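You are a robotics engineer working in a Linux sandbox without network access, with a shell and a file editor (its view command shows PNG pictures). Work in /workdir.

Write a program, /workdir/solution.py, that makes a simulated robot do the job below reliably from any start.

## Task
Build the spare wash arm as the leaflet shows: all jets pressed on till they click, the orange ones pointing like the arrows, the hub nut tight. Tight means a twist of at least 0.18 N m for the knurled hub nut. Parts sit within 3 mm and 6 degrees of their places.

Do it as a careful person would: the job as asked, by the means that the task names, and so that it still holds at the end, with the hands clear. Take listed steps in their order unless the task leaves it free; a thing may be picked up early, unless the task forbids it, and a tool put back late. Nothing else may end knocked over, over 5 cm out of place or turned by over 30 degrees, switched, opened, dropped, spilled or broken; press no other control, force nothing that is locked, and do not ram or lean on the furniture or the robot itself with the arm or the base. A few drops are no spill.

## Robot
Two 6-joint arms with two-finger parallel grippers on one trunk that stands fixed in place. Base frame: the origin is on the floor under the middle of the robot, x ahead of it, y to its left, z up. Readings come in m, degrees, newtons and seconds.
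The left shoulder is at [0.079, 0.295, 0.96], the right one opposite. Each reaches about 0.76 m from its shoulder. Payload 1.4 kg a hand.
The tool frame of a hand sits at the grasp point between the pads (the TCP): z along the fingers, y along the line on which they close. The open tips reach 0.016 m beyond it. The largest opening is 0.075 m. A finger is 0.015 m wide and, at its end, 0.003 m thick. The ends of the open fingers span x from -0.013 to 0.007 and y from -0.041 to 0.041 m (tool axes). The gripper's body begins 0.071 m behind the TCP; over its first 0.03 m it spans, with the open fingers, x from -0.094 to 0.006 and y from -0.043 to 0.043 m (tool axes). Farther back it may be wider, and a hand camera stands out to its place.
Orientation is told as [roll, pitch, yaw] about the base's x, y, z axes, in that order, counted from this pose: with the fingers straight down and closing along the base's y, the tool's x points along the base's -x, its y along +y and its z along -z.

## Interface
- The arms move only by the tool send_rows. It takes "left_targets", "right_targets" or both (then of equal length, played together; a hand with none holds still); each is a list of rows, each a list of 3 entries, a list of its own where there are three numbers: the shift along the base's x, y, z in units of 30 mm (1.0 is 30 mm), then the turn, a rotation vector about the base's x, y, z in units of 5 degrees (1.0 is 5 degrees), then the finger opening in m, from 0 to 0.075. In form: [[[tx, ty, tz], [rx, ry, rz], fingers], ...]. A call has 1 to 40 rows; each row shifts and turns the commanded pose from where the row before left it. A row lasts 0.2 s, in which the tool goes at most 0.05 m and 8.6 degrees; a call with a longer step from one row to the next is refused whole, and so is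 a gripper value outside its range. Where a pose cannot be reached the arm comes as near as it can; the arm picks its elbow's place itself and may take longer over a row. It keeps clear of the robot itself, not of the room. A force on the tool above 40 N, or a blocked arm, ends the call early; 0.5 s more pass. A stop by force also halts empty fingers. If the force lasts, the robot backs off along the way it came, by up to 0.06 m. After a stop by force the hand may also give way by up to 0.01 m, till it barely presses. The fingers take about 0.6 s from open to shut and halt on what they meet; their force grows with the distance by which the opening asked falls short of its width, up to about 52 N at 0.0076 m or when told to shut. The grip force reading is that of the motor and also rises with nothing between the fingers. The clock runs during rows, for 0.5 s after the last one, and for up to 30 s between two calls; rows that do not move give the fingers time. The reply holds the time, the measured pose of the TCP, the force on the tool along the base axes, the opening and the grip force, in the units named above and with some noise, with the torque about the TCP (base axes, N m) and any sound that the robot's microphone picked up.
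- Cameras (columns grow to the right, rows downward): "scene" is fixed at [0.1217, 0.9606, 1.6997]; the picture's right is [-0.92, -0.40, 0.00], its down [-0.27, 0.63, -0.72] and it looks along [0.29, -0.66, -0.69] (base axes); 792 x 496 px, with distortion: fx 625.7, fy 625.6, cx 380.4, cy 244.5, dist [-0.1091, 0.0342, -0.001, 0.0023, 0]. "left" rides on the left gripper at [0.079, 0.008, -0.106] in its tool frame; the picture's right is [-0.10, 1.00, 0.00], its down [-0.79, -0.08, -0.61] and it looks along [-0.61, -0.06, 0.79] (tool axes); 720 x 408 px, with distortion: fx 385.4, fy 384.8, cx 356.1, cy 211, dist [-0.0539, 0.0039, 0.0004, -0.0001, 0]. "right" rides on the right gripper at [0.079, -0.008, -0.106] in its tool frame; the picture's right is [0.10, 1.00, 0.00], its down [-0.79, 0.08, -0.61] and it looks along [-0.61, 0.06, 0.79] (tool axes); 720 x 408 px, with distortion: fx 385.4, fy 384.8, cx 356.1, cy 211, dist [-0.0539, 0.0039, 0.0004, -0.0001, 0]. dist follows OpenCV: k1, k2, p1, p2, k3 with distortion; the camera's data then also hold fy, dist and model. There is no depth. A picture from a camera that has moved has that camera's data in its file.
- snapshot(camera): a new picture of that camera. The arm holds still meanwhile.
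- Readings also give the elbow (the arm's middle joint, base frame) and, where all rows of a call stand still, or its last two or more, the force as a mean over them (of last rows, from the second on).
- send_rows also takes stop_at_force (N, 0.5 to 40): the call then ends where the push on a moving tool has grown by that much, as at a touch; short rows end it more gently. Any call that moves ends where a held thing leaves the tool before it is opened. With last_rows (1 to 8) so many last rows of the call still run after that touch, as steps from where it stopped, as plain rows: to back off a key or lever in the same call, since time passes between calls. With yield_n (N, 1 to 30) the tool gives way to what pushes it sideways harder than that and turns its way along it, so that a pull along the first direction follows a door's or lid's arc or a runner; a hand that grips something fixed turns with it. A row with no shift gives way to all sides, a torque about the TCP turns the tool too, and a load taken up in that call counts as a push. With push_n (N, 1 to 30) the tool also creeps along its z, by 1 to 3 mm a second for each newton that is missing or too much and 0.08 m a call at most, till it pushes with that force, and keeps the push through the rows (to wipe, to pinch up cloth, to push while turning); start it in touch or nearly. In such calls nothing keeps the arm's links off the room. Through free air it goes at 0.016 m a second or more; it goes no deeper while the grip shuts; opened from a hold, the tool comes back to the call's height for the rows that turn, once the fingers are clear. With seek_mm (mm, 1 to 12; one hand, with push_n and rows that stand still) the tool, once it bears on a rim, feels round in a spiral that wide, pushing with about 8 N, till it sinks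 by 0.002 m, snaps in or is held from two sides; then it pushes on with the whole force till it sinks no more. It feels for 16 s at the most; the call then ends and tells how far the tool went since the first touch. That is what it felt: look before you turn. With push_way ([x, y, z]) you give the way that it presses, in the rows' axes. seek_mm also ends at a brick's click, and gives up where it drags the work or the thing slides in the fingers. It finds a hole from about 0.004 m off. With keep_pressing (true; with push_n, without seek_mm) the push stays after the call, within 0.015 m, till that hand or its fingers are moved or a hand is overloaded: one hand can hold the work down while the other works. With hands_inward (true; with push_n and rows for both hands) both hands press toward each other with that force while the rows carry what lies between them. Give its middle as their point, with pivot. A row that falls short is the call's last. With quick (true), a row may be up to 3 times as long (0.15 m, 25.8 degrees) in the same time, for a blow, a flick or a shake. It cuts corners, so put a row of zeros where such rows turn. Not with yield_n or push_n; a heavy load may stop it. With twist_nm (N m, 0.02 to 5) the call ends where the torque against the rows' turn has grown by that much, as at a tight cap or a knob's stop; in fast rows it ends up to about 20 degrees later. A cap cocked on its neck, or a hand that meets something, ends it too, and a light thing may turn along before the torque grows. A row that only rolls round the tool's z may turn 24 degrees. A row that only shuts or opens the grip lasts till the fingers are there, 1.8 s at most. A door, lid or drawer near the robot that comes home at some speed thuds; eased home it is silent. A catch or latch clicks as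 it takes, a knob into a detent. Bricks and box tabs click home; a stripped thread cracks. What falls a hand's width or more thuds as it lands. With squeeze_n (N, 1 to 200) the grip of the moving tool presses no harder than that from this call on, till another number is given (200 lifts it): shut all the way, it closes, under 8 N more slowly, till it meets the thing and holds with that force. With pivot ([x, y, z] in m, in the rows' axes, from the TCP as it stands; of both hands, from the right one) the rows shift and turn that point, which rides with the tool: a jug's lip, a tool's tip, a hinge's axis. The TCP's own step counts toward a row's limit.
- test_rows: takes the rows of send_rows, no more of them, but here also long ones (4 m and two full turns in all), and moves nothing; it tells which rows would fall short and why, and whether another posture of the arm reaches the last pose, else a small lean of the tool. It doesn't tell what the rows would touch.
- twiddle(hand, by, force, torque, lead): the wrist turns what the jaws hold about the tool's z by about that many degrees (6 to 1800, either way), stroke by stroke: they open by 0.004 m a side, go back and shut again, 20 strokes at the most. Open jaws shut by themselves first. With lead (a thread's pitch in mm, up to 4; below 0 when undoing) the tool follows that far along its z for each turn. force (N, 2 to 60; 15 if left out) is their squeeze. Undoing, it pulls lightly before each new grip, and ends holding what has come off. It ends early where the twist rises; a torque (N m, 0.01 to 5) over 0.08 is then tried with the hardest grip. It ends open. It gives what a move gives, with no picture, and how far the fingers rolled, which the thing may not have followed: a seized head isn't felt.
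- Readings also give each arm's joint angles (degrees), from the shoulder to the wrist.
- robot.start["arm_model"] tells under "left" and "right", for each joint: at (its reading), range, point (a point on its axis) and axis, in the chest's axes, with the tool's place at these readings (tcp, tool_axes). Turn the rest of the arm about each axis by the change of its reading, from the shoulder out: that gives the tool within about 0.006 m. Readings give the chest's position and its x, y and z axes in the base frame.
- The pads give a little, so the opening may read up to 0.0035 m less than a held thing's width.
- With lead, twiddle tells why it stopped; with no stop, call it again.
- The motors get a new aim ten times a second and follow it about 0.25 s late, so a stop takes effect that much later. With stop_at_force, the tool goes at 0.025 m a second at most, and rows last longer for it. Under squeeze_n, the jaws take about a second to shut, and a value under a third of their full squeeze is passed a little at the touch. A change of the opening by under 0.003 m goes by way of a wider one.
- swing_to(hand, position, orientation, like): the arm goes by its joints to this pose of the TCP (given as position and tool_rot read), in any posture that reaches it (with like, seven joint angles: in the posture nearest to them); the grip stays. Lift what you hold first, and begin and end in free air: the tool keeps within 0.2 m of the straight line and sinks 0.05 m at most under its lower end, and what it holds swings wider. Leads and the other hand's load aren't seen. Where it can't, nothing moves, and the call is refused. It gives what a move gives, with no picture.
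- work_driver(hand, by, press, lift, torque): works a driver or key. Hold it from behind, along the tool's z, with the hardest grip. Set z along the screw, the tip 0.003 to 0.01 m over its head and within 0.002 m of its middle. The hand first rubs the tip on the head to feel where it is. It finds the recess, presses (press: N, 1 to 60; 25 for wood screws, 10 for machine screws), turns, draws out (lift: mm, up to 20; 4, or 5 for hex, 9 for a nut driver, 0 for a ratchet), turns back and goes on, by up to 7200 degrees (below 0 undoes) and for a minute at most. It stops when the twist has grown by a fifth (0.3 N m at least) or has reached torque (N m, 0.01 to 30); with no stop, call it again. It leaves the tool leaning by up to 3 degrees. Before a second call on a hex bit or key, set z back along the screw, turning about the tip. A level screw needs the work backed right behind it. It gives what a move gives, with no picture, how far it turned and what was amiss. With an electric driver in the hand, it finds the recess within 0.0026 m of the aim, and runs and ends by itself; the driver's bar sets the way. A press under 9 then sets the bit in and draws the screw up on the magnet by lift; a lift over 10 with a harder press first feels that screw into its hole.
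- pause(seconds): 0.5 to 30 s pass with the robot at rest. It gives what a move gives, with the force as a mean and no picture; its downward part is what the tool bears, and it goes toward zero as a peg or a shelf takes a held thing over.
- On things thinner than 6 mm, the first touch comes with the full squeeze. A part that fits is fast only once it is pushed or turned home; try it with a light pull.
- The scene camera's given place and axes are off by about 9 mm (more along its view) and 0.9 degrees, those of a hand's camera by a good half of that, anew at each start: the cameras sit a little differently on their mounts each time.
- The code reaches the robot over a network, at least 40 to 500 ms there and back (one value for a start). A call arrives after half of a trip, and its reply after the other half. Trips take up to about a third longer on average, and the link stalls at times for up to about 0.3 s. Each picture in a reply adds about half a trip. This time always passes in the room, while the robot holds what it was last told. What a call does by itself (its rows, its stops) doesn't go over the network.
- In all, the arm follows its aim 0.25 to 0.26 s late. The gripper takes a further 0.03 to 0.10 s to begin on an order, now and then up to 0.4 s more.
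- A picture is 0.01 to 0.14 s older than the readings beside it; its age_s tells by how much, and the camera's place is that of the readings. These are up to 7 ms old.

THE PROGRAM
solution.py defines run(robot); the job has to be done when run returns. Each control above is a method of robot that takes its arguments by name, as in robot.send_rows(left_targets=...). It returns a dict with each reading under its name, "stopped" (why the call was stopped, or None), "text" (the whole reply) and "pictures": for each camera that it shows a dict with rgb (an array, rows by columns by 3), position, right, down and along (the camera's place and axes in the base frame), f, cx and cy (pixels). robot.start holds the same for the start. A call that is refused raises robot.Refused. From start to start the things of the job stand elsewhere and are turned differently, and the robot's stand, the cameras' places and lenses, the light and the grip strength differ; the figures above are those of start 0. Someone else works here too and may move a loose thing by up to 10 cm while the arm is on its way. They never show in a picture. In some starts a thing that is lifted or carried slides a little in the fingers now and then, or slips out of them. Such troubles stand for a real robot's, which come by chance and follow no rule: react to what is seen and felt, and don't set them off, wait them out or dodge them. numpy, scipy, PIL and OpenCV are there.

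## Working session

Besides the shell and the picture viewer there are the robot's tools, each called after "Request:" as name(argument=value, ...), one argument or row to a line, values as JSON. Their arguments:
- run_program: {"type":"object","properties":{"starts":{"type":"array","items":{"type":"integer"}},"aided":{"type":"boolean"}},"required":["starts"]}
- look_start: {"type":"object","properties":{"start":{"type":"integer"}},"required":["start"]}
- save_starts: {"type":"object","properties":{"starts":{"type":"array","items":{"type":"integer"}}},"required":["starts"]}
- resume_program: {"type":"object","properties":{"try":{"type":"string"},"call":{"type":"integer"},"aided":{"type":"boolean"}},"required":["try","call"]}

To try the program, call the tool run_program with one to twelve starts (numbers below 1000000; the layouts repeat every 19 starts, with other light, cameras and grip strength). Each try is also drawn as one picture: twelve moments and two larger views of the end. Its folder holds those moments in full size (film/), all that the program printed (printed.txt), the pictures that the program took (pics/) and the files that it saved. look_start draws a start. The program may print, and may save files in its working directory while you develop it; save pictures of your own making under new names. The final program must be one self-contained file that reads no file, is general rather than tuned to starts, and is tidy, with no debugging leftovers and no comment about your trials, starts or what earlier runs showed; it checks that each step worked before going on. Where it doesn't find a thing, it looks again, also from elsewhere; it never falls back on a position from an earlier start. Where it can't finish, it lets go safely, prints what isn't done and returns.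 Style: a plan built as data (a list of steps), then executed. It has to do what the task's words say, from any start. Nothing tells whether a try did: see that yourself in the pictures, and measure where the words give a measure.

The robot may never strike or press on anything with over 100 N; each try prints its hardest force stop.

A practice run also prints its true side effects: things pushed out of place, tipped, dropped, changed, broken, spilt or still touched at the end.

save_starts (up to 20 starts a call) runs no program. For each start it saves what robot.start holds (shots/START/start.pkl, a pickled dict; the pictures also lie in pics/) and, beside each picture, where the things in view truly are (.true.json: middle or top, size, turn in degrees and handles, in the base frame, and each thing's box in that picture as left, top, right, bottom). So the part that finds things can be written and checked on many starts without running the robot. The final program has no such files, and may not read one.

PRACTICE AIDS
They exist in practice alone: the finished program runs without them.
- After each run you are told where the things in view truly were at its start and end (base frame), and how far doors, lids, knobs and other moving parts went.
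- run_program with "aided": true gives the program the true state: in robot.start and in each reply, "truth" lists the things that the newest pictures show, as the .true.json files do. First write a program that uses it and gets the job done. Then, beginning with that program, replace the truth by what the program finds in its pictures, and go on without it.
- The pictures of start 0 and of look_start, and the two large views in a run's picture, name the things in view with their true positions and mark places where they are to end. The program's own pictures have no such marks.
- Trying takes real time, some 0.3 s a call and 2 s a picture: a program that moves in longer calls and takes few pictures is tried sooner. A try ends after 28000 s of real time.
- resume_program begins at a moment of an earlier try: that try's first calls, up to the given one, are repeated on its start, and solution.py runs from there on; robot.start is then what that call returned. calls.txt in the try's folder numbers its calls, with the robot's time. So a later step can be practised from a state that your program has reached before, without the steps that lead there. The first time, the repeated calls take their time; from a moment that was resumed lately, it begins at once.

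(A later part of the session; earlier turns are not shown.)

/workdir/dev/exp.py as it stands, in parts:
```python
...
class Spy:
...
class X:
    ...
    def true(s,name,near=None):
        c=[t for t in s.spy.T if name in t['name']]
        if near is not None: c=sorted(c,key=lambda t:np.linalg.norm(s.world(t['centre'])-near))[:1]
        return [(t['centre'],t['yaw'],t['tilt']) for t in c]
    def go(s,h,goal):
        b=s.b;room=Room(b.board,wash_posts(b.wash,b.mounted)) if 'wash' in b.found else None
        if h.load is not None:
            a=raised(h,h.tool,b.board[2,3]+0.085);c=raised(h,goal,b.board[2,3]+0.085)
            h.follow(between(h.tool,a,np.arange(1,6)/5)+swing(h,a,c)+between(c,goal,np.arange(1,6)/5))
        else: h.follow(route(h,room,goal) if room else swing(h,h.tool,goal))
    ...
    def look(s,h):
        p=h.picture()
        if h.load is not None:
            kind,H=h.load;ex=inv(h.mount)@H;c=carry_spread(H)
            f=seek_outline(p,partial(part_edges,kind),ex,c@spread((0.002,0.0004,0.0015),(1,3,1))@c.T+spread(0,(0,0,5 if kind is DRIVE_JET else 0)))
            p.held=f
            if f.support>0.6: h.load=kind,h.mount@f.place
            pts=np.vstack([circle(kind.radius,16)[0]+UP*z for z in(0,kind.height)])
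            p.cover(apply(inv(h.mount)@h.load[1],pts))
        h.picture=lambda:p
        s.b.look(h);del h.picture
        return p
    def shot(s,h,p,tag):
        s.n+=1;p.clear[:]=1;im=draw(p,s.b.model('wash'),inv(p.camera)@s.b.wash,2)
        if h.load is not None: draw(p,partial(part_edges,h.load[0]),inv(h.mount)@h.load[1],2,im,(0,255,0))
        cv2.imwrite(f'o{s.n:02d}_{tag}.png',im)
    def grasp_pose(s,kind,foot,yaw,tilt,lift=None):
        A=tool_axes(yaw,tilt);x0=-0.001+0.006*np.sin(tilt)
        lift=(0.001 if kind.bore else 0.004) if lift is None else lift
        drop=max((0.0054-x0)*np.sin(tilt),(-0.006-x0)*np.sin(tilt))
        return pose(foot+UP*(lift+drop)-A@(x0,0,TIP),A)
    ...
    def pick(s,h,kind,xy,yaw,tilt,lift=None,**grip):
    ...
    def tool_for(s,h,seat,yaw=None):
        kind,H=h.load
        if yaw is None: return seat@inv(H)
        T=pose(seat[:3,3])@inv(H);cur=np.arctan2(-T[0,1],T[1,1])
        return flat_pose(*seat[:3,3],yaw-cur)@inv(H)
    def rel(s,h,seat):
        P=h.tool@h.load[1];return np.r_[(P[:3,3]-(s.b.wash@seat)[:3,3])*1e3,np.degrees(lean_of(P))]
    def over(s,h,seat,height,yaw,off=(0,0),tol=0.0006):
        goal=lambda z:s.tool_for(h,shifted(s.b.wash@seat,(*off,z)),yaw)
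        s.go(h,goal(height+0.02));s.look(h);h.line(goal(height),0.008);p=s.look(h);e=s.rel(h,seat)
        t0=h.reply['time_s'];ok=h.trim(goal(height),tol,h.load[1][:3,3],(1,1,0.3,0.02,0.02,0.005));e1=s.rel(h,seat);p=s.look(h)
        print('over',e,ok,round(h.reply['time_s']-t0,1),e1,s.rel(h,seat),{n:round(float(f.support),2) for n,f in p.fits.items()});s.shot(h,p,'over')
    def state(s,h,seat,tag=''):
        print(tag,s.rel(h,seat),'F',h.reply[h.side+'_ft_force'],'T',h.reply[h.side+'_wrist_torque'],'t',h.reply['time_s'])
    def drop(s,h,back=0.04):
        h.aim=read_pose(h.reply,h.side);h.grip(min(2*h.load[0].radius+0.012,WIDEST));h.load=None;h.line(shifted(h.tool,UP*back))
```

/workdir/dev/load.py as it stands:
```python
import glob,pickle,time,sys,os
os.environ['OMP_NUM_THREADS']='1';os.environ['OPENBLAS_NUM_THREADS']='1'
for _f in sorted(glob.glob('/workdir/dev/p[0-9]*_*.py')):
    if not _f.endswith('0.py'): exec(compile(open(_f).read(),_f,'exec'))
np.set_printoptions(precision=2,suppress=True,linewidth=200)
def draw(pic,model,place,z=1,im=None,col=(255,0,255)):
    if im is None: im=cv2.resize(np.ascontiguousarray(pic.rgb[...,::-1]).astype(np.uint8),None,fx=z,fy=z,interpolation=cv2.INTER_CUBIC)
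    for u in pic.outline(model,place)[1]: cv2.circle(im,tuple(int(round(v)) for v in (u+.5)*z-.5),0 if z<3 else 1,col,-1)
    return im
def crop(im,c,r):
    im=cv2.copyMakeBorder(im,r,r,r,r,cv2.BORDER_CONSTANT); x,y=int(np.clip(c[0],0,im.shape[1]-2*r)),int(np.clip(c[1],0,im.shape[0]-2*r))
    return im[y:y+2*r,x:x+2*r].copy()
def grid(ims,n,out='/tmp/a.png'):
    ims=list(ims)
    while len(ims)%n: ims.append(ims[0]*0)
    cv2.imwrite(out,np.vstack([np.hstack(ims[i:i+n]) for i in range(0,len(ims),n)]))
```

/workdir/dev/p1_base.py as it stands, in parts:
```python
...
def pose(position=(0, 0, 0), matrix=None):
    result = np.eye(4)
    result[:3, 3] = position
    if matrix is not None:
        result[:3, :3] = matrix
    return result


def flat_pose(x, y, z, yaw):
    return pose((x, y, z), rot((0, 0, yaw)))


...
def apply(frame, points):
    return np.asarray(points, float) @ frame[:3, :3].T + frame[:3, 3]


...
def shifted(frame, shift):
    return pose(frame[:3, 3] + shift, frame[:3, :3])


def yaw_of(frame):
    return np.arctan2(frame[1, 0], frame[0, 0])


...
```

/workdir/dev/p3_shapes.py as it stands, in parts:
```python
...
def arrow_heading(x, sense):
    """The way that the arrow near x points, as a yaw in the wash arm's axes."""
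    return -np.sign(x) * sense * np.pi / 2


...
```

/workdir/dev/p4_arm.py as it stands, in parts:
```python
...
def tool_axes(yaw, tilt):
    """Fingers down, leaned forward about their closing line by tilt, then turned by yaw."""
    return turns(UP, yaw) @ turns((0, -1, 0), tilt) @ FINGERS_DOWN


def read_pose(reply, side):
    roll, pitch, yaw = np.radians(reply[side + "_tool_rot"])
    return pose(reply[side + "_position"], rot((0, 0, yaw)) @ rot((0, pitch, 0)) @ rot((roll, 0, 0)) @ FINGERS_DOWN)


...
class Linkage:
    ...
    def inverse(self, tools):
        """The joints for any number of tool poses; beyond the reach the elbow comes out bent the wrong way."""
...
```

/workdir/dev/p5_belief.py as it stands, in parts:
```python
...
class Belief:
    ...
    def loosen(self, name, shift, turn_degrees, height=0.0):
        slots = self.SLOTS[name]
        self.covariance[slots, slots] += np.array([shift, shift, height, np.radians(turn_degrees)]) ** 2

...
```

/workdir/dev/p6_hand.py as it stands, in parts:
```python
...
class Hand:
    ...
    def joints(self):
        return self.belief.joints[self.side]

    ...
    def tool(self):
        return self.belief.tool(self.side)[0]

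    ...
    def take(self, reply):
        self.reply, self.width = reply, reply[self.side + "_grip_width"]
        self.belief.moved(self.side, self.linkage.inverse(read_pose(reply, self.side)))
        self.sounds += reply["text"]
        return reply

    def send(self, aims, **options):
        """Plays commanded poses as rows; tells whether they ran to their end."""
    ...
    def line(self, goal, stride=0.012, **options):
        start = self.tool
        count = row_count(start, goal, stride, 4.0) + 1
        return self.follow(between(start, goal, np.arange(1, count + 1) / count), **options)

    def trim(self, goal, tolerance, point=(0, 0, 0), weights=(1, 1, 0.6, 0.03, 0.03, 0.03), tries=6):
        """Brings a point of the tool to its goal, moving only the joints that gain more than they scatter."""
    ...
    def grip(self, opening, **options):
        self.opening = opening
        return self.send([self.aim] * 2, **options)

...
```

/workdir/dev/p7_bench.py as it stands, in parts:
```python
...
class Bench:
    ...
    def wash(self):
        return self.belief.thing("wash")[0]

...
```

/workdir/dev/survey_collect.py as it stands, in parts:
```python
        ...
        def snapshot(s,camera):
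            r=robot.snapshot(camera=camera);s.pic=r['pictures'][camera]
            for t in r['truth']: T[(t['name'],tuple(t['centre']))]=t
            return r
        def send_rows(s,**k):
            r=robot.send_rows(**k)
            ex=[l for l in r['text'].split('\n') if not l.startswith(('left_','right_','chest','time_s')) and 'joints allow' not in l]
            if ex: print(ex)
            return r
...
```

View /tmp/a.png

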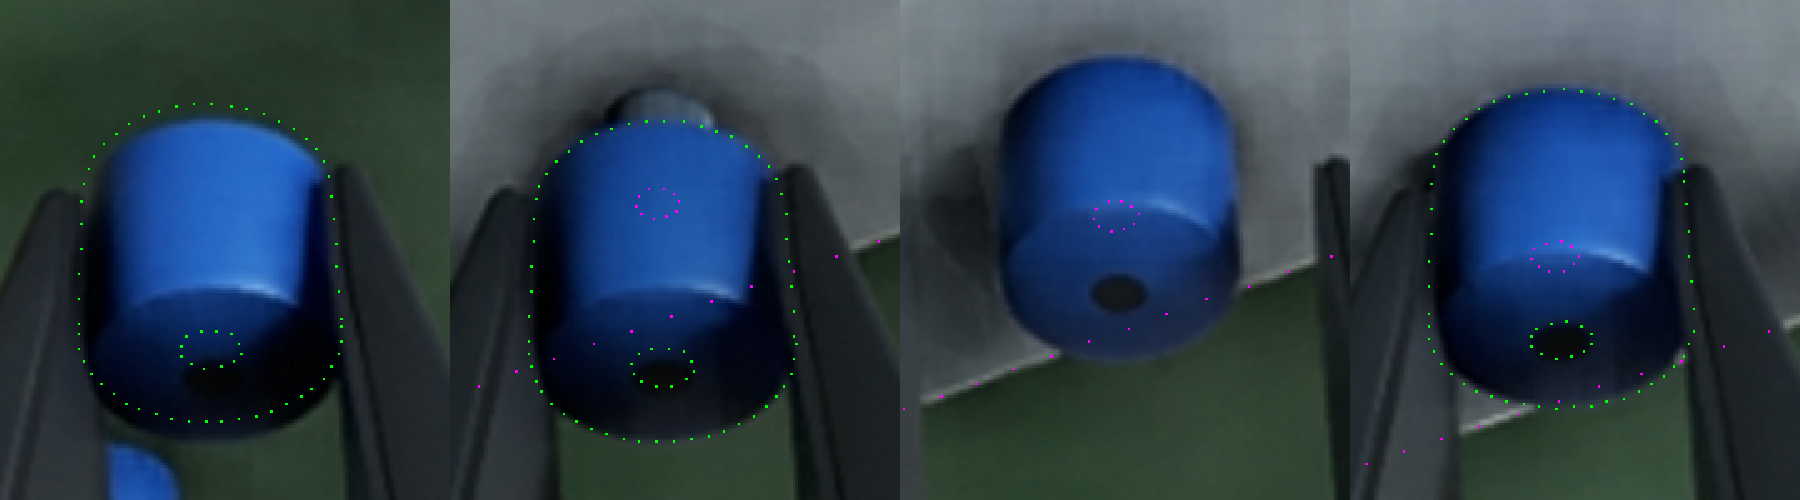

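```bash
cd /workdir/dev; sed -i 's/if f.support>0.6: h.load/if f.support>0.4: h.load/' exp.py
cat >> exp.py <<'E'
def slide_wash(x,h,shift,tilt=0.25):
    b=x.b;h.opening=0.045
    g=x.grasp_pose(ROUND_JET,apply(b.wash,(0,0,0.024)),0,tilt);x.go(h,shifted(g,UP*0.05));x.look(h)
    g=x.grasp_pose(ROUND_JET,apply(b.wash,(0,0,0.024)),0,tilt);h.line(g);h.grip(0.0)
    W=inv(h.tool)@b.wash;h.line(shifted(h.tool,(*shift,0)),0.006);now=h.tool@W
    print('slid F',h.reply[h.side+'_ft_force'],'w',h.width)
    h.aim=read_pose(h.reply,h.side);h.grip(0.045);b.belief.put('wash',now[0,3],now[1,3],yaw_of(now));b.belief.loosen('wash',0.004,3)
    h.line(shifted(h.tool,UP*0.05));p=x.look(h);print('wash',gap(now,b.wash)*np.r_[[1e3]*3,[57.3]*3],p.fits['wash'].support,x.true('wash arm'))
E
cat > ../solution.py <<'E'
exec(open('/workdir/dev/exp.py').read())
def run(robot):
    x=X(robot);b=x.b;h=x.L
    side=np.sign(b.wash[1,0])
    x.pick(h,DRIVE_JET,(0.439,0.168),None,0.1)
    seat=flat_pose(side*0.175,0,DECK,arrow_heading(side,1)+0.25);x.over(h,seat,0.011,None,(0.003,0))
    x.state(h,seat)
    for i in range(8):
        ok=h.send([shifted(h.aim,-UP*0.003)]*3);x.state(h,seat,i)
        if not ok or 'snap' in h.reply['text']: break
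    p=x.look(h);x.shot(h,p,'pressed');x.state(h,seat);print(x.true('drive jet',h.tool[:3,3]),x.true('wash arm'))
    c=(h.tool@h.load[1])[:3,3];h.aim=read_pose(h.reply,h.side)
    for i in range(3):
        h.line(flat_pose(*c,-0.085)@pose(-c)@h.tool);x.state(h,seat,'turn')
    b.belief.loosen('wash',0.002,2);p=x.look(h);print(x.true('drive jet',h.tool[:3,3]),x.true('wash arm'))
    x.drop(h);b.mounted.append((DRIVE_JET,flat_pose(side*0.175,0,DECK,arrow_heading(side,1))));p=x.look(h);x.shot(h,p,'left');print(x.true('drive jet',h.tool[:3,3]),x.true('wash arm'))
    slide_wash(x,h,(-0.03,0.05))
    z=DECK
    for kind,xy,yaw,tilt,off in((SLIP_RING,(0.36,0.306),0,0.1,0),(COLLAR,(0.4,0.07),-0.5,0.1,0.0015),(SEAL,(0.441,-0.056),-0.7,0.25,0),(NUT,(0.308,-0.023),-0.8,0,0)):
        x.pick(h,kind,xy,yaw,tilt)
        seat=pose((0,0,z));x.over(h,seat,HUB_TOP-z+0.004,-0.4,(0,off))
        for i in range(14):
            h.line(shifted(h.tool,-UP*0.004),0.004) if 0 else h.send([shifted(h.aim,-UP*0.0045)]*3)
            x.state(h,seat,i)
            if h.reply['left_ft_force'][2]>7: break
        b.belief.loosen('wash',0.001,0.5);p=x.look(h);x.shot(h,p,'down');x.state(h,seat);print(x.true(kind.name),x.true('wash arm'))
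        if kind is NUT: break
        x.drop(h,0.06);b.mounted.append((kind,seat));z+=kind.height;p=x.look(h);x.shot(h,p,'left');print(x.true(kind.name),x.true('wash arm'))
    h.take(x.spy.send_rows(left_targets=[[[0,0,0],[0,0,0],0.0]]*2))
    for i in range(3):
        r=h.take(x.spy.twiddle(hand='left',by=360,force=20,lead=2.0));x.state(h,seat,'tw');h.load=None;p=x.look(h);x.shot(h,p,'tw');print(x.true('nut'),x.true('wash arm'),r['left_tool_rot'])
E
```

```text
(no output)
```

Request:
run_program(
  starts=[4],
  aided=true,
)

```text
start 4: the program crashed; ended at 364 s after 176 calls; force stops 0; side effects: none; picture: runs/011_start4/film.png
truly, at the start (base frame, m): drive jet middle [0.324, 0.096, 0.756], turned 21.0 degrees; slip ring middle [0.36, 0.306, 0.752], turned -46.0 degrees; bearing collar middle [0.4, 0.07, 0.754], turned -90.0 degrees; hub seal middle [0.441, -0.056, 0.752], turned -165.0 degrees; round jet middle [0.391, -0.027, 0.756], turned -137.0 degrees; round jet middle [0.526, 0.312, 0.756], turned -80.0 degrees; round jet middle [0.328, 0.029, 0.756], turned -178.0 degrees; round jet middle [0.327, -0.074, 0.756], turned -27.0 degrees; drive jet middle [0.443, 0.165, 0.756], turned 58.0 degrees; knurled hub nut middle [0.308, -0.023, 0.756], turned 101.0 degrees; green work board middle [0.48, 0.05, 0.744], turned -90.0 degrees; spare wash arm middle [0.515, 0.05, 0.778], turned -90.0 degrees
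truly, at the end (base frame, m): drive jet middle [0.324, 0.096, 0.756], turned 20.0 degrees; slip ring middle [0.493, 0.095, 0.768], turned -116.0 degrees; bearing collar middle [0.544, 0.048, 0.754], turned -60.0 degrees; hub seal middle [0.42, -0.052, 0.752], turned -158.0 degrees; round jet middle [0.344, 0.006, 0.756], turned -118.0 degrees; round jet middle [0.526, 0.312, 0.756], turned -80.0 degrees; round jet middle [0.328, 0.029, 0.756], turned -178.0 degrees; round jet middle [0.327, -0.074, 0.756], turned -27.0 degrees; drive jet middle [0.396, 0.139, 0.756], turned 9.0 degrees; knurled hub nut middle [0.493, 0.096, 0.804], turned -140.0 degrees; spare wash arm middle [0.493, 0.096, 0.778], turned -140.0 degrees; green work board middle [0.48, 0.05, 0.744], turned -90.0 degrees; leaflet middle [0.826, 0.087, 0.873], turned -84.0 degrees
] T [0.02, 0.01, -0.02] t 194.2
3 [ 2.06 -1.58 20.77  0.48] F [-0.4, 0.3, 0.6] T [0.0, 0.0, -0.01] t 195.5
4 [ 2.28 -1.7  15.86  0.48] F [1.7, -0.6, 1.5] T [0.06, 0.03, -0.02] t 196.8
5 [ 2.88 -1.98 13.23  0.55] F [0.1, 0.0, 3.4] T [-0.02, 0.03, 0.0] t 198.1
6 [ 2.88 -2.08 12.83  0.55] F [0.3, 0.0, 6.0] T [0.03, 0.08, -0.02] t 199.4
7 [ 2.89 -2.07 12.2   0.61] F [0.3, -0.8, 6.8] T [0.03, 0.1, -0.06] t 200.6
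8 [ 3.03 -2.14 11.9   0.63] F [-0.9, 0.8, 9.8] T [0.04, 0.12, -0.01] t 201.9
 [ 3.16 -2.06 12.37  0.71] F [-0.9, 0.8, 9.8] T [0.04, 0.12, -0.01] t 201.9
[([0.442, -0.056, 0.752], -165.0, 0)] [([0.488, 0.097, 0.778], -91.0, 0)]
[([0.442, -0.056, 0.752], -165.0, 0)] [([0.488, 0.097, 0.778], -91.0, 0)]
pick hub nut flat 0.77 [0.5  0.05 3.79] [-0.53  0.16  0.96] w 0.0413 F 50.0 inhand 0.93 [ 0.8  -0.59  2.58 -1.39 -2.3  -0.02]
over [-2.25  0.11 17.33  0.86] False 8.1 [ 0.14 -0.26 23.56  0.46] [-1.04  0.06 22.81  0.61] {'board': 0.99, 'wash': 0.96}
0 [-1.2   0.07 20.2   0.63] F [-2.7, 1.2, 0.6] T [0.01, 0.0, 0.0] t 240.8
1 [-0.96  0.04 16.26  0.77] F [-1.1, 0.2, 0.5] T [0.05, 0.02, 0.0] t 242.0
2 [ 0.53 -0.95 10.68  0.54] F [2.1, -0.5, 1.6] T [-0.18, 0.07, 0.01] t 243.2
3 [ 0.24 -1.09  8.79  0.46] F [2.3, -0.9, 3.5] T [-0.12, 0.14, 0.03] t 244.5
4 [ 0.06 -0.97  8.51  0.4 ] F [3.5, -1.6, 4.7] T [-0.02, 0.21, 0.04] t 245.8
5 [ 0.11 -0.96  8.11  0.36] F [3.4, -1.2, 7.3] T [-0.06, 0.2, 0.01] t 247.0
 [-0.23 -0.3   8.35  1.48] F [3.4, -1.2, 7.3] T [-0.06, 0.2, 0.01] t 247.0
[([0.487, 0.097, 0.809], 123.0, 1)] [([0.488, 0.097, 0.778], -91.0, 1)]
   > fingers rolled: 360.0 | strokes: 6
tw [ 3.84 -0.17 -2.36  3.6 ] F [0.9, -0.6, 0.5] T [-0.03, 0.0, 0.05] t 297.7
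[([0.492, 0.094, 0.806], 126.0, 0)] [([0.492, 0.094, 0.778], -136.0, 0)] [-0.1, -1.1, -88.2]
   > fingers rolled: 268.0 | strokes: 7
Traceback (most recent call last):
  File "solution.py", line 31, in run
    r=h.take(x.spy.twiddle(hand='left',by=360,force=20,lead=2.0));x.state(h,seat,'tw');h.load=None;p=x.look(h);x.shot(h,p,'tw');print(x.true('nut'),x.true('wash arm'),r['left_tool_rot'])
                                                                  ~~~~~~~^^^^^^^^^^^^^
  File "<string>", line 88, in state
  File "<string>", line 81, in rel
TypeError: 'NoneType' object is not subscriptable
```

```bash
cd /workdir/runs/011_start4; cut -c1-330 printed.txt | head -75
```

```text
pick drive jet flat 0.87 [-1.04 -0.61  0.7 ] [0.43 0.1  0.58] w 0.0001 F 38.8 inhand 0.0 [0. 0. 0. 0. 0. 0.]
over [ 2.82 -0.26 11.09  0.12] True 0.0 [ 2.82 -0.26 11.09  0.12] [ 2.76 -0.28 11.06  0.13] {'board': 0.95, 'wash': 0.97}
 [ 2.76 -0.28 11.06  0.13] F [-0.3, -1.0, 0.5] T [0.03, 0.0, 0.0] t 35.8
0 [ 2.67 -0.22  8.29  0.12] F [-0.8, -0.5, -0.2] T [0.03, 0.04, -0.03] t 38.0
1 [ 2.99 -0.25  5.29  0.12] F [0.1, 0.3, 1.6] T [-0.02, 0.03, 0.0] t 39.4
2 [ 2.55 -0.11  3.3   0.12] F [-0.4, -0.1, 2.3] T [0.03, 0.06, -0.04] t 40.7
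3 [2.55 0.06 2.92 0.07] F [-0.2, -0.3, 3.9] T [0.05, 0.03, 0.01] t 41.9
4 [2.65 0.   2.5  0.07] F [-1.8, -0.1, 3.7] T [0.02, 0.03, 0.02] t 43.2
5 [2.72 0.   2.36 0.08] F [-0.3, 0.6, 4.7] T [0.04, 0.05, 0.0] t 44.5
6 [2.7  0.02 2.17 0.08] F [-1.0, -0.7, 6.8] T [0.04, 0.06, -0.01] t 45.7
7 [2.69 0.1  2.   0.06] F [-0.5, 0.2, 7.4] T [0.04, 0.12, -0.01] t 47.0
 [ 2.91 -0.07  2.72  0.  ] F [-0.5, 0.2, 7.4] T [0.04, 0.12, -0.01] t 47.0
[([0.396, 0.139, 0.756], 9.0, 0)] [([0.515, 0.05, 0.778], -90.0, 0)]
turn [3.03 0.41 1.94 0.5 ] F [-2.1, 0.0, 6.9] T [0.01, 0.08, 0.01] t 49.1
turn [ 3.39 -0.56  1.67  0.67] F [-1.5, 0.8, 9.0] T [-0.03, 0.1, 0.03] t 50.8
turn [ 3.19 -1.    1.53  1.19] F [-3.0, 1.3, 8.8] T [0.0, 0.06, 0.01] t 52.5
[([0.396, 0.139, 0.756], 9.0, 0)] [([0.515, 0.05, 0.778], -90.0, 0)]
[([0.396, 0.139, 0.756], 9.0, 0)] [([0.515, 0.05, 0.778], -90.0, 0)]
slid F [2.2, -1.7, -0.5] w 0.0234
wash [ 0.38 -0.25  0.57 -0.22  0.02 -0.09] 0.8124799180731075 [([0.487, 0.097, 0.778], -91.0, 0)]
pick slip ring flat 0.88 [-1.48 -0.12 -0.62] [-1.36  0.08 -0.16] w 0.0378 F 50.0 inhand 0.86 [-0.31  0.05  0.08 -0.2  -1.22  0.04]
over [-0.81  0.5  47.16  0.18] False 8.1 [ 0.87 -0.46 48.15  0.5 ] [ 0.89 -0.17 47.98  0.54] {'board': 0.99, 'wash': 0.97}
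0 [ 2.45 -0.8  47.11  0.85] F [0.9, 0.2, 1.7] T [0.01, 0.02, 0.0] t 106.2
1 [ 3.31 -1.16 45.62  1.08] F [-0.2, 0.1, -0.1] T [0.03, -0.01, 0.0] t 107.5
2 [ 3.72 -1.58 43.48  1.29] F [0.9, 0.4, 2.1] T [-0.01, 0.09, 0.02] t 108.8
3 [ 3.81 -1.63 43.15  1.28] F [1.7, -0.9, 5.8] T [0.06, 0.06, 0.01] t 110.0
4 [ 3.88 -1.65 42.65  1.35] F [2.2, -1.9, 7.0] T [0.05, 0.14, -0.02] t 111.3
5 [ 4.12 -1.76 42.13  1.44] F [3.1, -1.6, 7.9] T [0.08, 0.15, 0.01] t 112.6
 [ 3.8  -1.58 42.3   1.2 ] F [3.1, -1.6, 7.9] T [0.08, 0.15, 0.01] t 112.6
[([0.49, 0.096, 0.812], -69.0, 0)] [([0.487, 0.097, 0.778], -91.0, 0)]
[([0.492, 0.095, 0.807], -81.0, 40)] [([0.487, 0.097, 0.778], -91.0, 0)]
pick bearing collar flat 0.45 [0.33 0.18 4.74] [0.29 0.05 2.83] w 0.0503 F 50.2 inhand 0.76 [ 1.07 -0.72 -0.14 -0.94 -1.33 -0.01]
over [-0.27  0.96 43.77  0.44] False 8.1 [-0.69  1.49 43.44  0.55] [-0.7   1.4  43.57  0.65] {'board': 1.0, 'wash': 0.98}
0 [-0.5   1.37 43.54  0.63] F [0.4, -0.1, 2.9] T [0.06, 0.03, 0.05] t 149.8
1 [-0.52  1.44 43.21  0.76] F [0.3, -1.1, 6.3] T [0.04, 0.01, -0.01] t 151.1
2 [-0.55  1.46 42.82  0.76] F [0.4, -0.7, 6.6] T [0.01, 0.05, -0.01] t 152.3
3 [-0.46  1.43 42.09  0.78] F [1.2, -0.8, 9.5] T [0.05, 0.09, 0.03] t 153.6
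 [-1.03  1.33 42.46  0.79] F [1.2, -0.8, 9.5] T [0.05, 0.09, 0.03] t 153.6
[([0.485, 0.1, 0.824], -86.0, 1)] [([0.488, 0.097, 0.778], -91.0, 0)]
[([0.491, 0.095, 0.82], -93.0, 32)] [([0.488, 0.097, 0.778], -91.0, 0)]
pick hub seal flat 0.79 [ 3.86 -0.12 11.7 ] [3.79 0.02 9.41] w 0.0002 F 35.8 inhand 0.06 [0. 0. 0. 0. 0. 0.]
over [ 1.13 -2.08 29.59  0.39] False 8.3 [ 0.39 -0.26 28.59  0.4 ] [ 0.66 -0.33 28.57  0.4 ] {'board': 0.99, 'wash': 0.97}
0 [ 1.4  -0.91 28.34  0.33] F [0.3, 0.3, -0.3] T [-0.01, 0.02, -0.01] t 191.7
1 [ 1.21 -0.81 25.48  0.34] F [1.0, -1.4, 0.7] T [0.01, 0.03, -0.03] t 192.9
2 [ 1.87 -1.48 23.18  0.49] F [-0.1, -0.1, 0.4] T [0.02, 0.01, -0.02] t 194.2
3 [ 2.06 -1.58 20.77  0.48] F [-0.4, 0.3, 0.6] T [0.0, 0.0, -0.01] t 195.5
4 [ 2.28 -1.7  15.86  0.48] F [1.7, -0.6, 1.5] T [0.06, 0.03, -0.02] t 196.8
5 [ 2.88 -1.98 13.23  0.55] F [0.1, 0.0, 3.4] T [-0.02, 0.03, 0.0] t 198.1
6 [ 2.88 -2.08 12.83  0.55] F [0.3, 0.0, 6.0] T [0.03, 0.08, -0.02] t 199.4
7 [ 2.89 -2.07 12.2   0.61] F [0.3, -0.8, 6.8] T [0.03, 0.1, -0.06] t 200.6
8 [ 3.03 -2.14 11.9   0.63] F [-0.9, 0.8, 9.8] T [0.04, 0.12, -0.01] t 201.9
 [ 3.16 -2.06 12.37  0.71] F [-0.9, 0.8, 9.8] T [0.04, 0.12, -0.01] t 201.9
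[([0.442, -0.056, 0.752], -165.0, 0)] [([0.488, 0.097, 0.778], -91.0, 0)]
[([0.442, -0.056, 0.752], -165.0, 0)] [([0.488, 0.097, 0.778], -91.0, 0)]
pick hub nut flat 0.77 [0.5  0.05 3.79] [-0.53  0.16  0.96] w 0.0413 F 50.0 inhand 0.93 [ 0.8  -0.59  2.58 -1.39 -2.3  -0.02]
over [-2.25  0.11 17.33  0.86] False 8.1 [ 0.14 -0.26 23.56  0.46] [-1.04  0.06 22.81  0.61] {'board': 0.99, 'wash': 0.96}
0 [-1.2   0.07 20.2   0.63] F [-2.7, 1.2, 0.6] T [0.01, 0.0, 0.0] t 240.8
1 [-0.96  0.04 16.26  0.77] F [-1.1, 0.2, 0.5] T [0.05, 0.02, 0.0] t 242.0
2 [ 0.53 -0.95 10.68  0.54] F [2.1, -0.5, 1.6] T [-0.18, 0.07, 0.01] t 243.2
3 [ 0.24 -1.09  8.79  0.46] F [2.3, -0.9, 3.5] T [-0.12, 0.14, 0.03] t 244.5
4 [ 0.06 -0.97  8.51  0.4 ] F [3.5, -1.6, 4.7] T [-0.02, 0.21, 0.04] t 245.8
5 [ 0.11 -0.96  8.11  0.36] F [3.4, -1.2, 7.3] T [-0.06, 0.2, 0.01] t 247.0
 [-0.23 -0.3   8.35  1.48] F [3.4, -1.2, 7.3] T [-0.06, 0.2, 0.01] t 247.0
[([0.487, 0.097, 0.809], 123.0, 1)] [([0.488, 0.097, 0.778], -91.0, 1)]
   > fingers rolled: 360.0 | strokes: 6
tw [ 3.84 -0.17 -2.36  3.6 ] F [0.9, -0.6, 0.5] T [-0.03, 0.0, 0.05] t 297.7
[([0.492, 0.094, 0.806], 126.0, 0)] [([0.492, 0.094, 0.778], -136.0, 0)] [-0.1, -1.1, -88.2]
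   > fingers rolled: 268.0 | strokes: 7
Traceback (most recent call last):
  File "solution.py", line 31, in run
    r=h.take(x.spy.twiddle(hand='left',by=360,force=20,lead=2.0));x.state(h,seat,'tw');h.load=None;p=x.look(h);x.shot(h,p,'tw');print(x.true('nut'),x.true('wash arm'),r['left_tool_rot'])
```

```bash
cd /workdir/runs/011_start4; ls *.png | tr '\n' ' '; python3 -c "
import cv2,numpy as np,glob
F=sorted(glob.glob('o*.png'));F=[F[i] for i in (0,4,5,6,7,12,17,18)]
ims=[cv2.imread(f)[200:680,430:1030] for f in F]
ims=[cv2.resize(i,None,fx=.8,fy=.8,interpolation=cv2.INTER_AREA) for i in ims]
cv2.imwrite('/tmp/a.png',np.vstack([np.hstack(ims[:4]),np.hstack(ims[4:8])]))"; tail -5 calls.txt | cut -c1-300
```

```text
film.png o01_picked.png o02_over.png o03_pressed.png o04_left.png o05_picked.png o06_over.png o07_down.png o08_left.png o09_picked.png o10_over.png o11_down.png o12_left.png o13_picked.png o14_over.png o15_down.png o16_left.png o17_picked.png o18_over.png o19_down.png o20_tw.png 172 247.2 s snapshot
173 248.9 s send_rows
174 297.7 s twiddle
175 297.8 s snapshot
176 363.9 s twiddle
```

View /tmp/a.png

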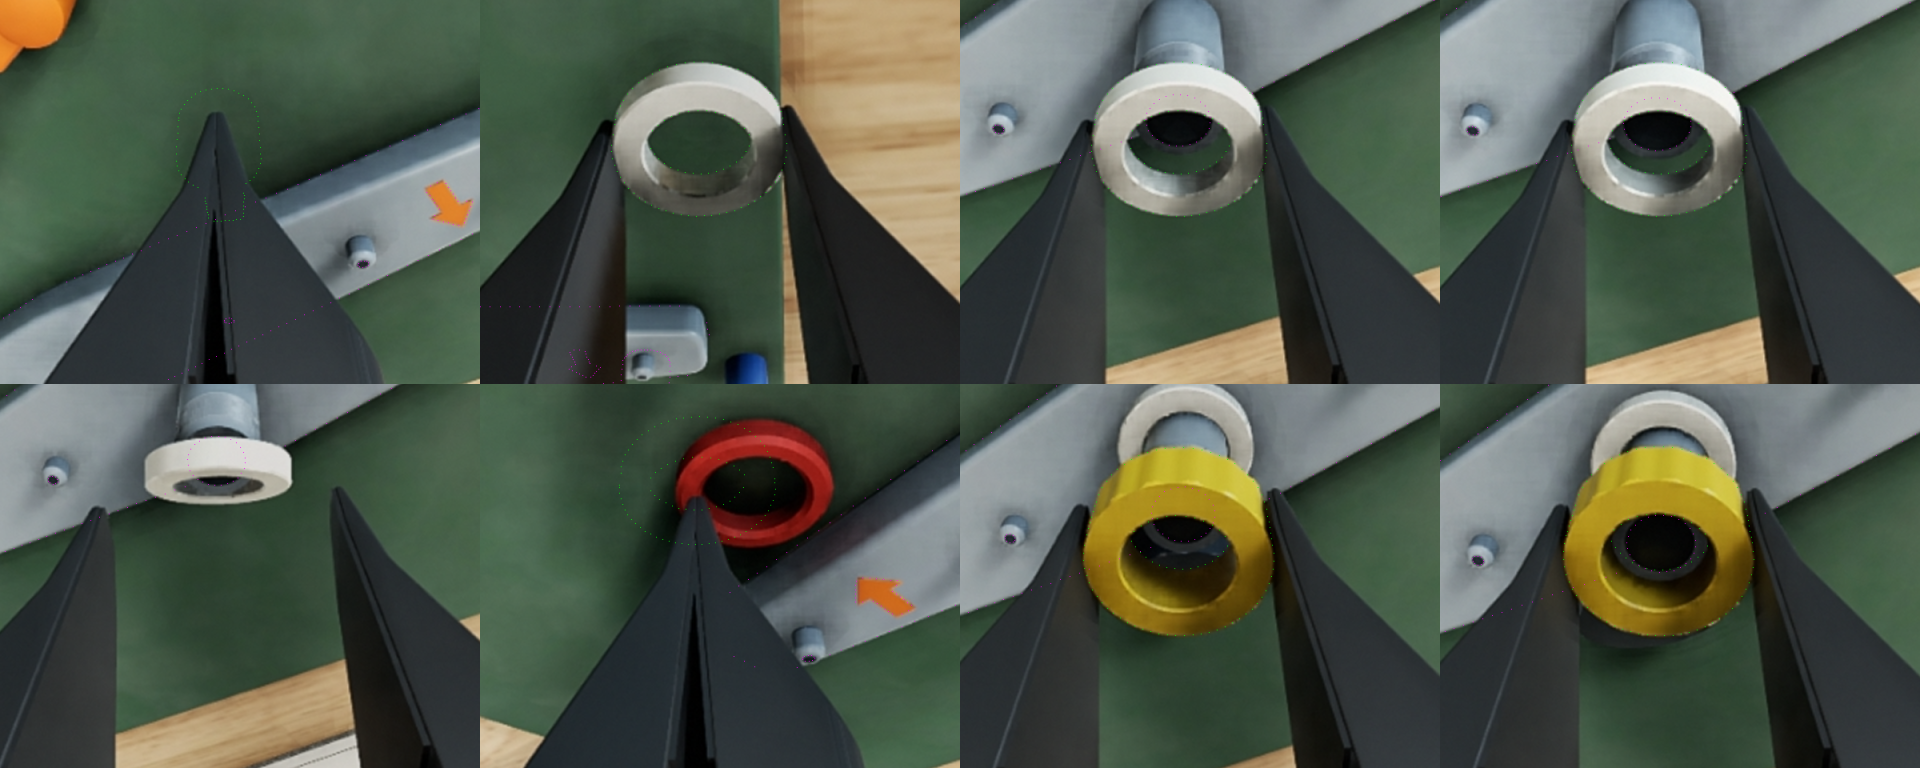

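```bash
cd /workdir/dev; cat >> exp.py <<'E'
W=(1,1,0.3,0.02,0.02,0.005)
def insert(x,h,seat,rim,yaw,off=(0,0)):
    b=x.b
    goal=lambda z:x.tool_for(h,shifted(b.wash@seat,(*off,z)),yaw)
    x.go(h,goal(rim+0.03));x.look(h);h.line(goal(rim+0.014),0.008);x.look(h);E=[x.rel(h,seat)]
    for z in(0.009,0.004):
        h.trim(goal(rim+z),0.0,h.load[1][:3,3],W,1);E.append(x.rel(h,seat))
    p=x.look(h);E.append(x.rel(h,seat));x.shot(h,p,'over')
    for i in range(4):
        if np.hypot(*(E[-1][:2]-np.array(off)*1e3))<0.9: break
        h.trim(goal(rim+0.003),0.0,h.load[1][:3,3],W,1);E.append(x.rel(h,seat))
    h.trim(goal(rim-0.005),0.0,h.load[1][:3,3],W,1);E.append(x.rel(h,seat))
    print('ins',rim,*[e[:3].round(1) for e in E])
    E=[]
    for i in range(16):
        h.send([shifted(h.aim,-UP*0.005)]*3);E.append(np.r_[x.rel(h,seat)[:3],h.reply['left_ft_force'][2]])
        if E[-1][3]>6: break
    print('   ',*[e.round(1) for e in E])
    b.belief.loosen('wash',0.001,0.5);p=x.look(h);x.shot(h,p,'down')
def roll(h,deg,per,down=0,**k):
    n=int(abs(deg)/per+.5);j=h.linkage.inverse(h.aim);aims=[]
    for i in range(1,n+1):
        aims.append(h.aim@pose((0,0,down*i/n),rot((0,0,np.radians(deg)*i/n))))
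    return h.send(aims+aims[-1:]*2,**k)
E
cat > ../solution.py <<'E'
exec(open('/workdir/dev/exp.py').read())
def run(robot):
    x=X(robot);b=x.b;h=x.L
    side=np.sign(b.wash[1,0])
    x.pick(h,DRIVE_JET,(0.324,0.161),None,0.0)
    seat=flat_pose(side*0.175,0,DECK,arrow_heading(side,1)+0.25);insert(x,h,seat,0.008,None,(0.003,0))
    print(x.true('drive jet',h.tool[:3,3]),x.true('wash arm'))
    for i in range(4):
        roll(h,4,2);print(h.reply['left_wrist_torque'][2],np.degrees(h.joints[5]).round(1),end=';')
    b.belief.loosen('wash',0.002,2);p=x.look(h);print(x.true('drive jet',h.tool[:3,3]),x.true('wash arm'))
    x.drop(h);b.mounted.append((DRIVE_JET,flat_pose(side*0.175,0,DECK,arrow_heading(side,1))));p=x.look(h);x.shot(h,p,'left');print(x.true('drive jet',h.tool[:3,3]),x.true('wash arm'))
    slide_wash(x,h,(-0.015,0.085))
    z=DECK
    for kind,xy,yaw,tilt,off in((SLIP_RING,(0.447,0.217),0,0.1,0),(COLLAR,(0.386,0.316),0,0.1,0.0015),(SEAL,(0.375,-0.002),-0.7,0.1,0),(NUT,(0.375,-0.07),-0.8,0.05,0)):
        x.pick(h,kind,xy,yaw,tilt)
        seat=pose((0,0,z));insert(x,h,seat,HUB_TOP-z,-0.4,(0,off));print(x.true(kind.name),x.true('wash arm'))
        x.drop(h,0.06);b.mounted.append((kind,seat));z+=kind.height;p=x.look(h);x.shot(h,p,'left');print(x.true(kind.name),x.true('wash arm'))
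    g=x.grasp_pose(NUT,apply(b.wash,(0,0,0.053)),0.9,0,0.002);x.go(h,shifted(g,UP*0.03));x.look(h)
    g=pose(apply(b.wash,(0,0,0.053+0.002+TIP)),tool_axes(0.9,0));h.line(g);h.trim(g,0.001,tries=4);print(gap(h.tool,g)*1e3)
    pickle.dump((b.belief.mean,b.belief.covariance,b.belief.joints,b.belief.play,h.aim,h.mount,h.opening),open('/tmp/state.pkl','wb'))
    h.grip(0.0)
    T=[]
    for i in range(6):
        roll(h,25,5);T.append(h.reply['left_wrist_torque'][2])
    print(T);x.look(h);print(x.true('nut'),x.true('wash arm'))
E
```

```text
(no output)
```

Request:
run_program(
  starts=[6],
  aided=true,
)

```text
start 6: the program ran to its end; ended at 295 s after 187 calls; force stops 0; side effects: sa nut is still touched; picture: runs/012_start6/film.png
truly, at the start (base frame, m): drive jet middle [0.325, 0.166, 0.756], turned 170.0 degrees; slip ring middle [0.447, 0.217, 0.752], turned 9.0 degrees; bearing collar middle [0.386, 0.316, 0.754], turned -16.0 degrees; hub seal middle [0.375, -0.002, 0.752], turned -90.0 degrees; round jet middle [0.434, 0.011, 0.756], turned -126.0 degrees; round jet middle [0.322, -0.044, 0.756], turned 90.0 degrees; round jet middle [0.325, 0.048, 0.756], turned 1.0 degrees; round jet middle [0.523, -0.22, 0.756], turned 27.0 degrees; drive jet middle [0.335, -0.121, 0.756], turned -64.0 degrees; knurled hub nut middle [0.375, -0.07, 0.756], turned -90.0 degrees; green work board middle [0.48, 0.05, 0.744], turned -90.0 degrees; spare wash arm middle [0.515, 0.05, 0.778], turned -90.0 degrees
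truly, at the end (base frame, m): drive jet middle [0.557, 0.2, 0.756], turned 176.0 degrees; slip ring middle [0.505, 0.138, 0.769], turned -21.0 degrees; bearing collar middle [0.505, 0.138, 0.779], turned -49.0 degrees; hub seal middle [0.505, 0.138, 0.789], turned -79.0 degrees; round jet middle [0.434, 0.011, 0.756], turned -126.0 degrees; round jet middle [0.322, -0.044, 0.756], turned 90.0 degrees; round jet middle [0.325, 0.048, 0.756], turned 1.0 degrees; round jet middle [0.523, -0.22, 0.756], turned 27.0 degrees; drive jet middle [0.335, -0.121, 0.756], turned -64.0 degrees; knurled hub nut middle [0.506, 0.138, 0.808], turned 144.0 degrees; spare wash arm middle [0.505, 0.138, 0.779], turned -99.0 degrees; green work board middle [0.48, 0.05, 0.744], turned -90.0 degrees; leaflet middle [0.827, 0.155, 0.873], turned -78.0 degrees
] 0.7727903003634621 [([0.503, 0.133, 0.778], -90.0, 0)]
pick slip ring flat 0.92 [ 1.35 -1.77  3.37] [ 0.66 -1.48  1.14] w 0.038 F 51.9 inhand 0.86 [-0.02  0.14 -0.45  0.24 -0.53  0.02]
ins 0.044 [ 0.9  1.3 58.7] [ 0.7  0.4 54.1] [ 0.3  0.4 48. ] [ 0.3  0.2 48.3] [ 0.6  0.1 41.7]
    [ 0.7  0.1 41.3  0.7] [ 0.8 -0.  34.2  0.9] [ 0.6 -0.  28.7  0.4] [ 0.7 -0.1 22.5  0.3] [ 0.6 -0.1 19.1  1.4] [ 0.5 -0.1 13.7 -0.2] [ 0.7 -0.2  8.3  0. ] [ 0.3 -0.   4.   0.9] [ 0.9 -0.3 -0.1  2.9] [ 1.  -0.3 -0.5  4.4] [ 1.  -0.4 -0.9  4.4] [ 1.1 -0.3 -1.2  7.1]
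[([0.503, 0.133, 0.768], -12.0, 1)] [([0.503, 0.133, 0.778], -90.0, 0)]
[([0.503, 0.133, 0.768], -12.0, 0)] [([0.503, 0.133, 0.778], -90.0, 0)]
pick bearing collar flat 0.52 [1.18 0.12 1.5 ] [ 0.25 -0.52  0.49] w 0.0506 F 52.1 inhand 0.86 [ 1.3  -0.01 -1.08  0.09 -0.89 -0.01]
ins 0.036 [-0.6  1.  49.9] [ 0.6  1.1 46.5] [ 1.3  1.1 42.8] [ 1.4  1.2 43.2] [ 1.8  1.  41.7] [ 2.1  0.9 39. ] [ 0.4  1.2 40.8] [ 2.2  0.6 33.5]
    [ 2.8 -0.2 32.2  1.1] [ 2.3 -0.4 27.  -0.5] [ 2.  -0.3 20.9  1.7] [ 2.1 -0.3 16.5  2.1] [ 2.1 -0.3 11.6  0.4] [ 2.1 -0.3  6.8  0.3] [ 1.8 -0.2  1.4  0.5] [ 2.1 -0.4 -1.4  4.2] [ 2.1 -0.4 -1.8  4.5] [ 2.4 -0.5 -2.5  7.6]
[([0.504, 0.134, 0.778], -39.0, 2)] [([0.503, 0.133, 0.778], -90.0, 0)]
[([0.504, 0.134, 0.778], -39.0, 0)] [([0.503, 0.133, 0.778], -90.0, 0)]
pick hub seal flat 0.82 [-0.34 -1.18  2.91] [ 0.12 -0.82  0.96] w 0.0349 F 51.9 inhand 0.79 [ 0.65 -0.66 -0.2  -1.29 -1.38 -0.01]
ins 0.023999999999999994 [ 2.1  0.1 40. ] [ 0.9  0.8 35.2] [ 2.1 -0.4 29.7] [ 2.2 -0.3 30.5] [ 0.6  0.1 25.5] [ 1.9 -0.3 21.2]
    [ 0.9 -0.1 17.  -0.4] [ 1.5 -0.5 11.8 -0.3] [ 1.5 -0.4  8.2 -0.4] [ 1.4 -0.4  4.   1. ] [ 1.6 -0.5 -1.2  0.2] [ 1.5 -0.5 -2.1  4.6] [ 1.6 -0.6 -2.5  6.9]
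[([0.504, 0.133, 0.789], -70.0, 3)] [([0.503, 0.133, 0.778], -90.0, 0)]
[([0.504, 0.133, 0.788], -70.0, 0)] [([0.503, 0.133, 0.778], -90.0, 0)]
pick hub nut flat 0.71 [-1.57  0.51 -0.51] [-0.23  0.41 -0.06] w 0.0398 F 51.6 inhand 0.96 [ 0.72 -0.72  0.77 -1.19 -0.59  0.02]
ins 0.015999999999999993 [-1.2  0.  30.4] [-0.9  0.1 25.4] [-0.1 -0.1 22.5] [-0.  -0.1 22.8] [ 0.8 -0.4 14. ]
    [ 0.4 -0.   9.6  0.5] [ 1.2 -0.9  8.7  4.9] [ 0.8 -0.6  7.7  7.7]
[([0.504, 0.133, 0.809], -68.0, 0)] [([0.504, 0.133, 0.778], -90.0, 0)]
[([0.504, 0.133, 0.809], -68.0, 0)] [([0.504, 0.133, 0.778], -90.0, 0)]
[-0.33 -0.38  1.11  6.82  1.45 -8.04]
[0.06, 0.05, 0.04, 0.02, 0.01, 0.08]
[([0.506, 0.138, 0.808], 144.0, 1)] [([0.505, 0.138, 0.779], -99.0, 1)]
```

```bash
cd /workdir/runs/012_start6; cut -c1-420 printed.txt | head -24; tail -12 calls.txt
```

```text
pick drive jet flat 0.89 [ 1.09 -1.85 -1.85] [-0.35 -0.07 -1.5 ] w 0.0176 F 51.9 inhand 0.95 [ 1.19 -0.07 -0.19 -0.21  0.82  2.48]
ins 0.008 [ 1.4  1.4 20.6] [ 2.9  0.5 19.5] [ 3.   0.3 14.4] [ 3.2  0.2 15.2] [4.7 0.1 5.9]
    [ 5.1 -0.1  5.7  4.1] [ 5.4 -0.2  5.5  4. ] [ 5.4 -0.3  5.2  6.1]
[([0.525, 0.226, 0.78], 105.0, 1)] [([0.515, 0.05, 0.778], -90.0, 0)]
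0.0 19.9;0.05 16.7;0.02 12.8;0.02 9.1;[([0.525, 0.224, 0.78], 90.0, 2)] [([0.515, 0.05, 0.778], -90.0, 0)]
[([0.557, 0.2, 0.756], 176.0, 90)] [([0.515, 0.05, 0.778], -90.0, 0)]
slid F [1.4, -0.5, -0.4] w 0.0233
wash [-0.55  0.12  1.26 -0.07 -0.03 -0.11] 0.7727903003634621 [([0.503, 0.133, 0.778], -90.0, 0)]
pick slip ring flat 0.92 [ 1.35 -1.77  3.37] [ 0.66 -1.48  1.14] w 0.038 F 51.9 inhand 0.86 [-0.02  0.14 -0.45  0.24 -0.53  0.02]
ins 0.044 [ 0.9  1.3 58.7] [ 0.7  0.4 54.1] [ 0.3  0.4 48. ] [ 0.3  0.2 48.3] [ 0.6  0.1 41.7]
    [ 0.7  0.1 41.3  0.7] [ 0.8 -0.  34.2  0.9] [ 0.6 -0.  28.7  0.4] [ 0.7 -0.1 22.5  0.3] [ 0.6 -0.1 19.1  1.4] [ 0.5 -0.1 13.7 -0.2] [ 0.7 -0.2  8.3  0. ] [ 0.3 -0.   4.   0.9] [ 0.9 -0.3 -0.1  2.9] [ 1.  -0.3 -0.5  4.4] [ 1.  -0.4 -0.9  4.4] [ 1.1 -0.3 -1.2  7.1]
[([0.503, 0.133, 0.768], -12.0, 1)] [([0.503, 0.133, 0.778], -90.0, 0)]
[([0.503, 0.133, 0.768], -12.0, 0)] [([0.503, 0.133, 0.778], -90.0, 0)]
pick bearing collar flat 0.52 [1.18 0.12 1.5 ] [ 0.25 -0.52  0.49] w 0.0506 F 52.1 inhand 0.86 [ 1.3  -0.01 -1.08  0.09 -0.89 -0.01]
ins 0.036 [-0.6  1.  49.9] [ 0.6  1.1 46.5] [ 1.3  1.1 42.8] [ 1.4  1.2 43.2] [ 1.8  1.  41.7] [ 2.1  0.9 39. ] [ 0.4  1.2 40.8] [ 2.2  0.6 33.5]
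    [ 2.8 -0.2 32.2  1.1] [ 2.3 -0.4 27.  -0.5] [ 2.  -0.3 20.9  1.7] [ 2.1 -0.3 16.5  2.1] [ 2.1 -0.3 11.6  0.4] [ 2.1 -0.3  6.8  0.3] [ 1.8 -0.2  1.4  0.5] [ 2.1 -0.4 -1.4  4.2] [ 2.1 -0.4 -1.8  4.5] [ 2.4 -0.5 -2.5  7.6]
[([0.504, 0.134, 0.778], -39.0, 2)] [([0.503, 0.133, 0.778], -90.0, 0)]
[([0.504, 0.134, 0.778], -39.0, 0)] [([0.503, 0.133, 0.778], -90.0, 0)]
pick hub seal flat 0.82 [-0.34 -1.18  2.91] [ 0.12 -0.82  0.96] w 0.0349 F 51.9 inhand 0.79 [ 0.65 -0.66 -0.2  -1.29 -1.38 -0.01]
ins 0.023999999999999994 [ 2.1  0.1 40. ] [ 0.9  0.8 35.2] [ 2.1 -0.4 29.7] [ 2.2 -0.3 30.5] [ 0.6  0.1 25.5] [ 1.9 -0.3 21.2]
    [ 0.9 -0.1 17.  -0.4] [ 1.5 -0.5 11.8 -0.3] [ 1.5 -0.4  8.2 -0.4] [ 1.4 -0.4  4.   1. ] [ 1.6 -0.5 -1.2  0.2] [ 1.5 -0.5 -2.1  4.6] [ 1.6 -0.6 -2.5  6.9]
[([0.504, 0.133, 0.789], -70.0, 3)] [([0.503, 0.133, 0.778], -90.0, 0)]
[([0.504, 0.133, 0.788], -70.0, 0)] [([0.503, 0.133, 0.778], -90.0, 0)]
pick hub nut flat 0.71 [-1.57  0.51 -0.51] [-0.23  0.41 -0.06] w 0.0398 F 51.6 inhand 0.96 [ 0.72 -0.72  0.77 -1.19 -0.59  0.02]
176 275.8 s snapshot
177 278.0 s send_rows
178 279.3 s send_rows
179 280.6 s send_rows
180 282.0 s send_rows
181 284.1 s send_rows
182 286.2 s send_rows
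183 288.5 s send_rows
184 290.7 s send_rows
185 292.8 s send_rows
186 294.9 s send_rows
187 295.1 s snapshot
```

```bash
cd /workdir/dev; cat > ../solution.py <<'E'
exec(open('/workdir/dev/exp.py').read())
def run(robot):
    spy=Spy(robot);spy.quiet=True;r=robot.start
    def send(n,deg=0,down=0,op=0.0,**k):
        nonlocal r
        z=read_pose(r,'left')[:3,2]
        r=spy.send_rows(left_targets=[[(z*down/0.03/n).tolist(),(z*deg/5/n).tolist(),op]]*n,**k)
        ex=[l for l in r['text'].split('\n') if l and not l.startswith(('left_','right_','chest','time_s','truth')) and 'joints allow' not in l]
        return (r['left_joint angles'][-1],r['left_position'],r['left_ft_force'],r['left_wrist_torque'][2],r['stopped'],ex)
    def tr():
        T=spy.snapshot(camera='left')['truth'];print('   ',[(t['centre'],t['yaw'],t['tilt']) for t in T if 'nut' in t['name'] or 'wash arm' in t['name']])
    print(send(2));tr()
    for i in range(10):
        a=send(5,push_n=12);c=send(30,150,push_n=12,twist_nm=0.15);print(i,c);tr()
        if c[4] and 'tw' in c[4]+str(c[5]) or abs(c[0]-a[0])<120: break
        send(3,down=-0.018);send(3,op=0.052);send(8,-150,op=0.052);send(3,op=0.0)
    for i in range(12):
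        c=send(2,1.5);print(c[0],c[2][2],c[3],c[4],c[5],end=' | ')
        if i%4==3: tr()
E
```

```text
(no output)
```

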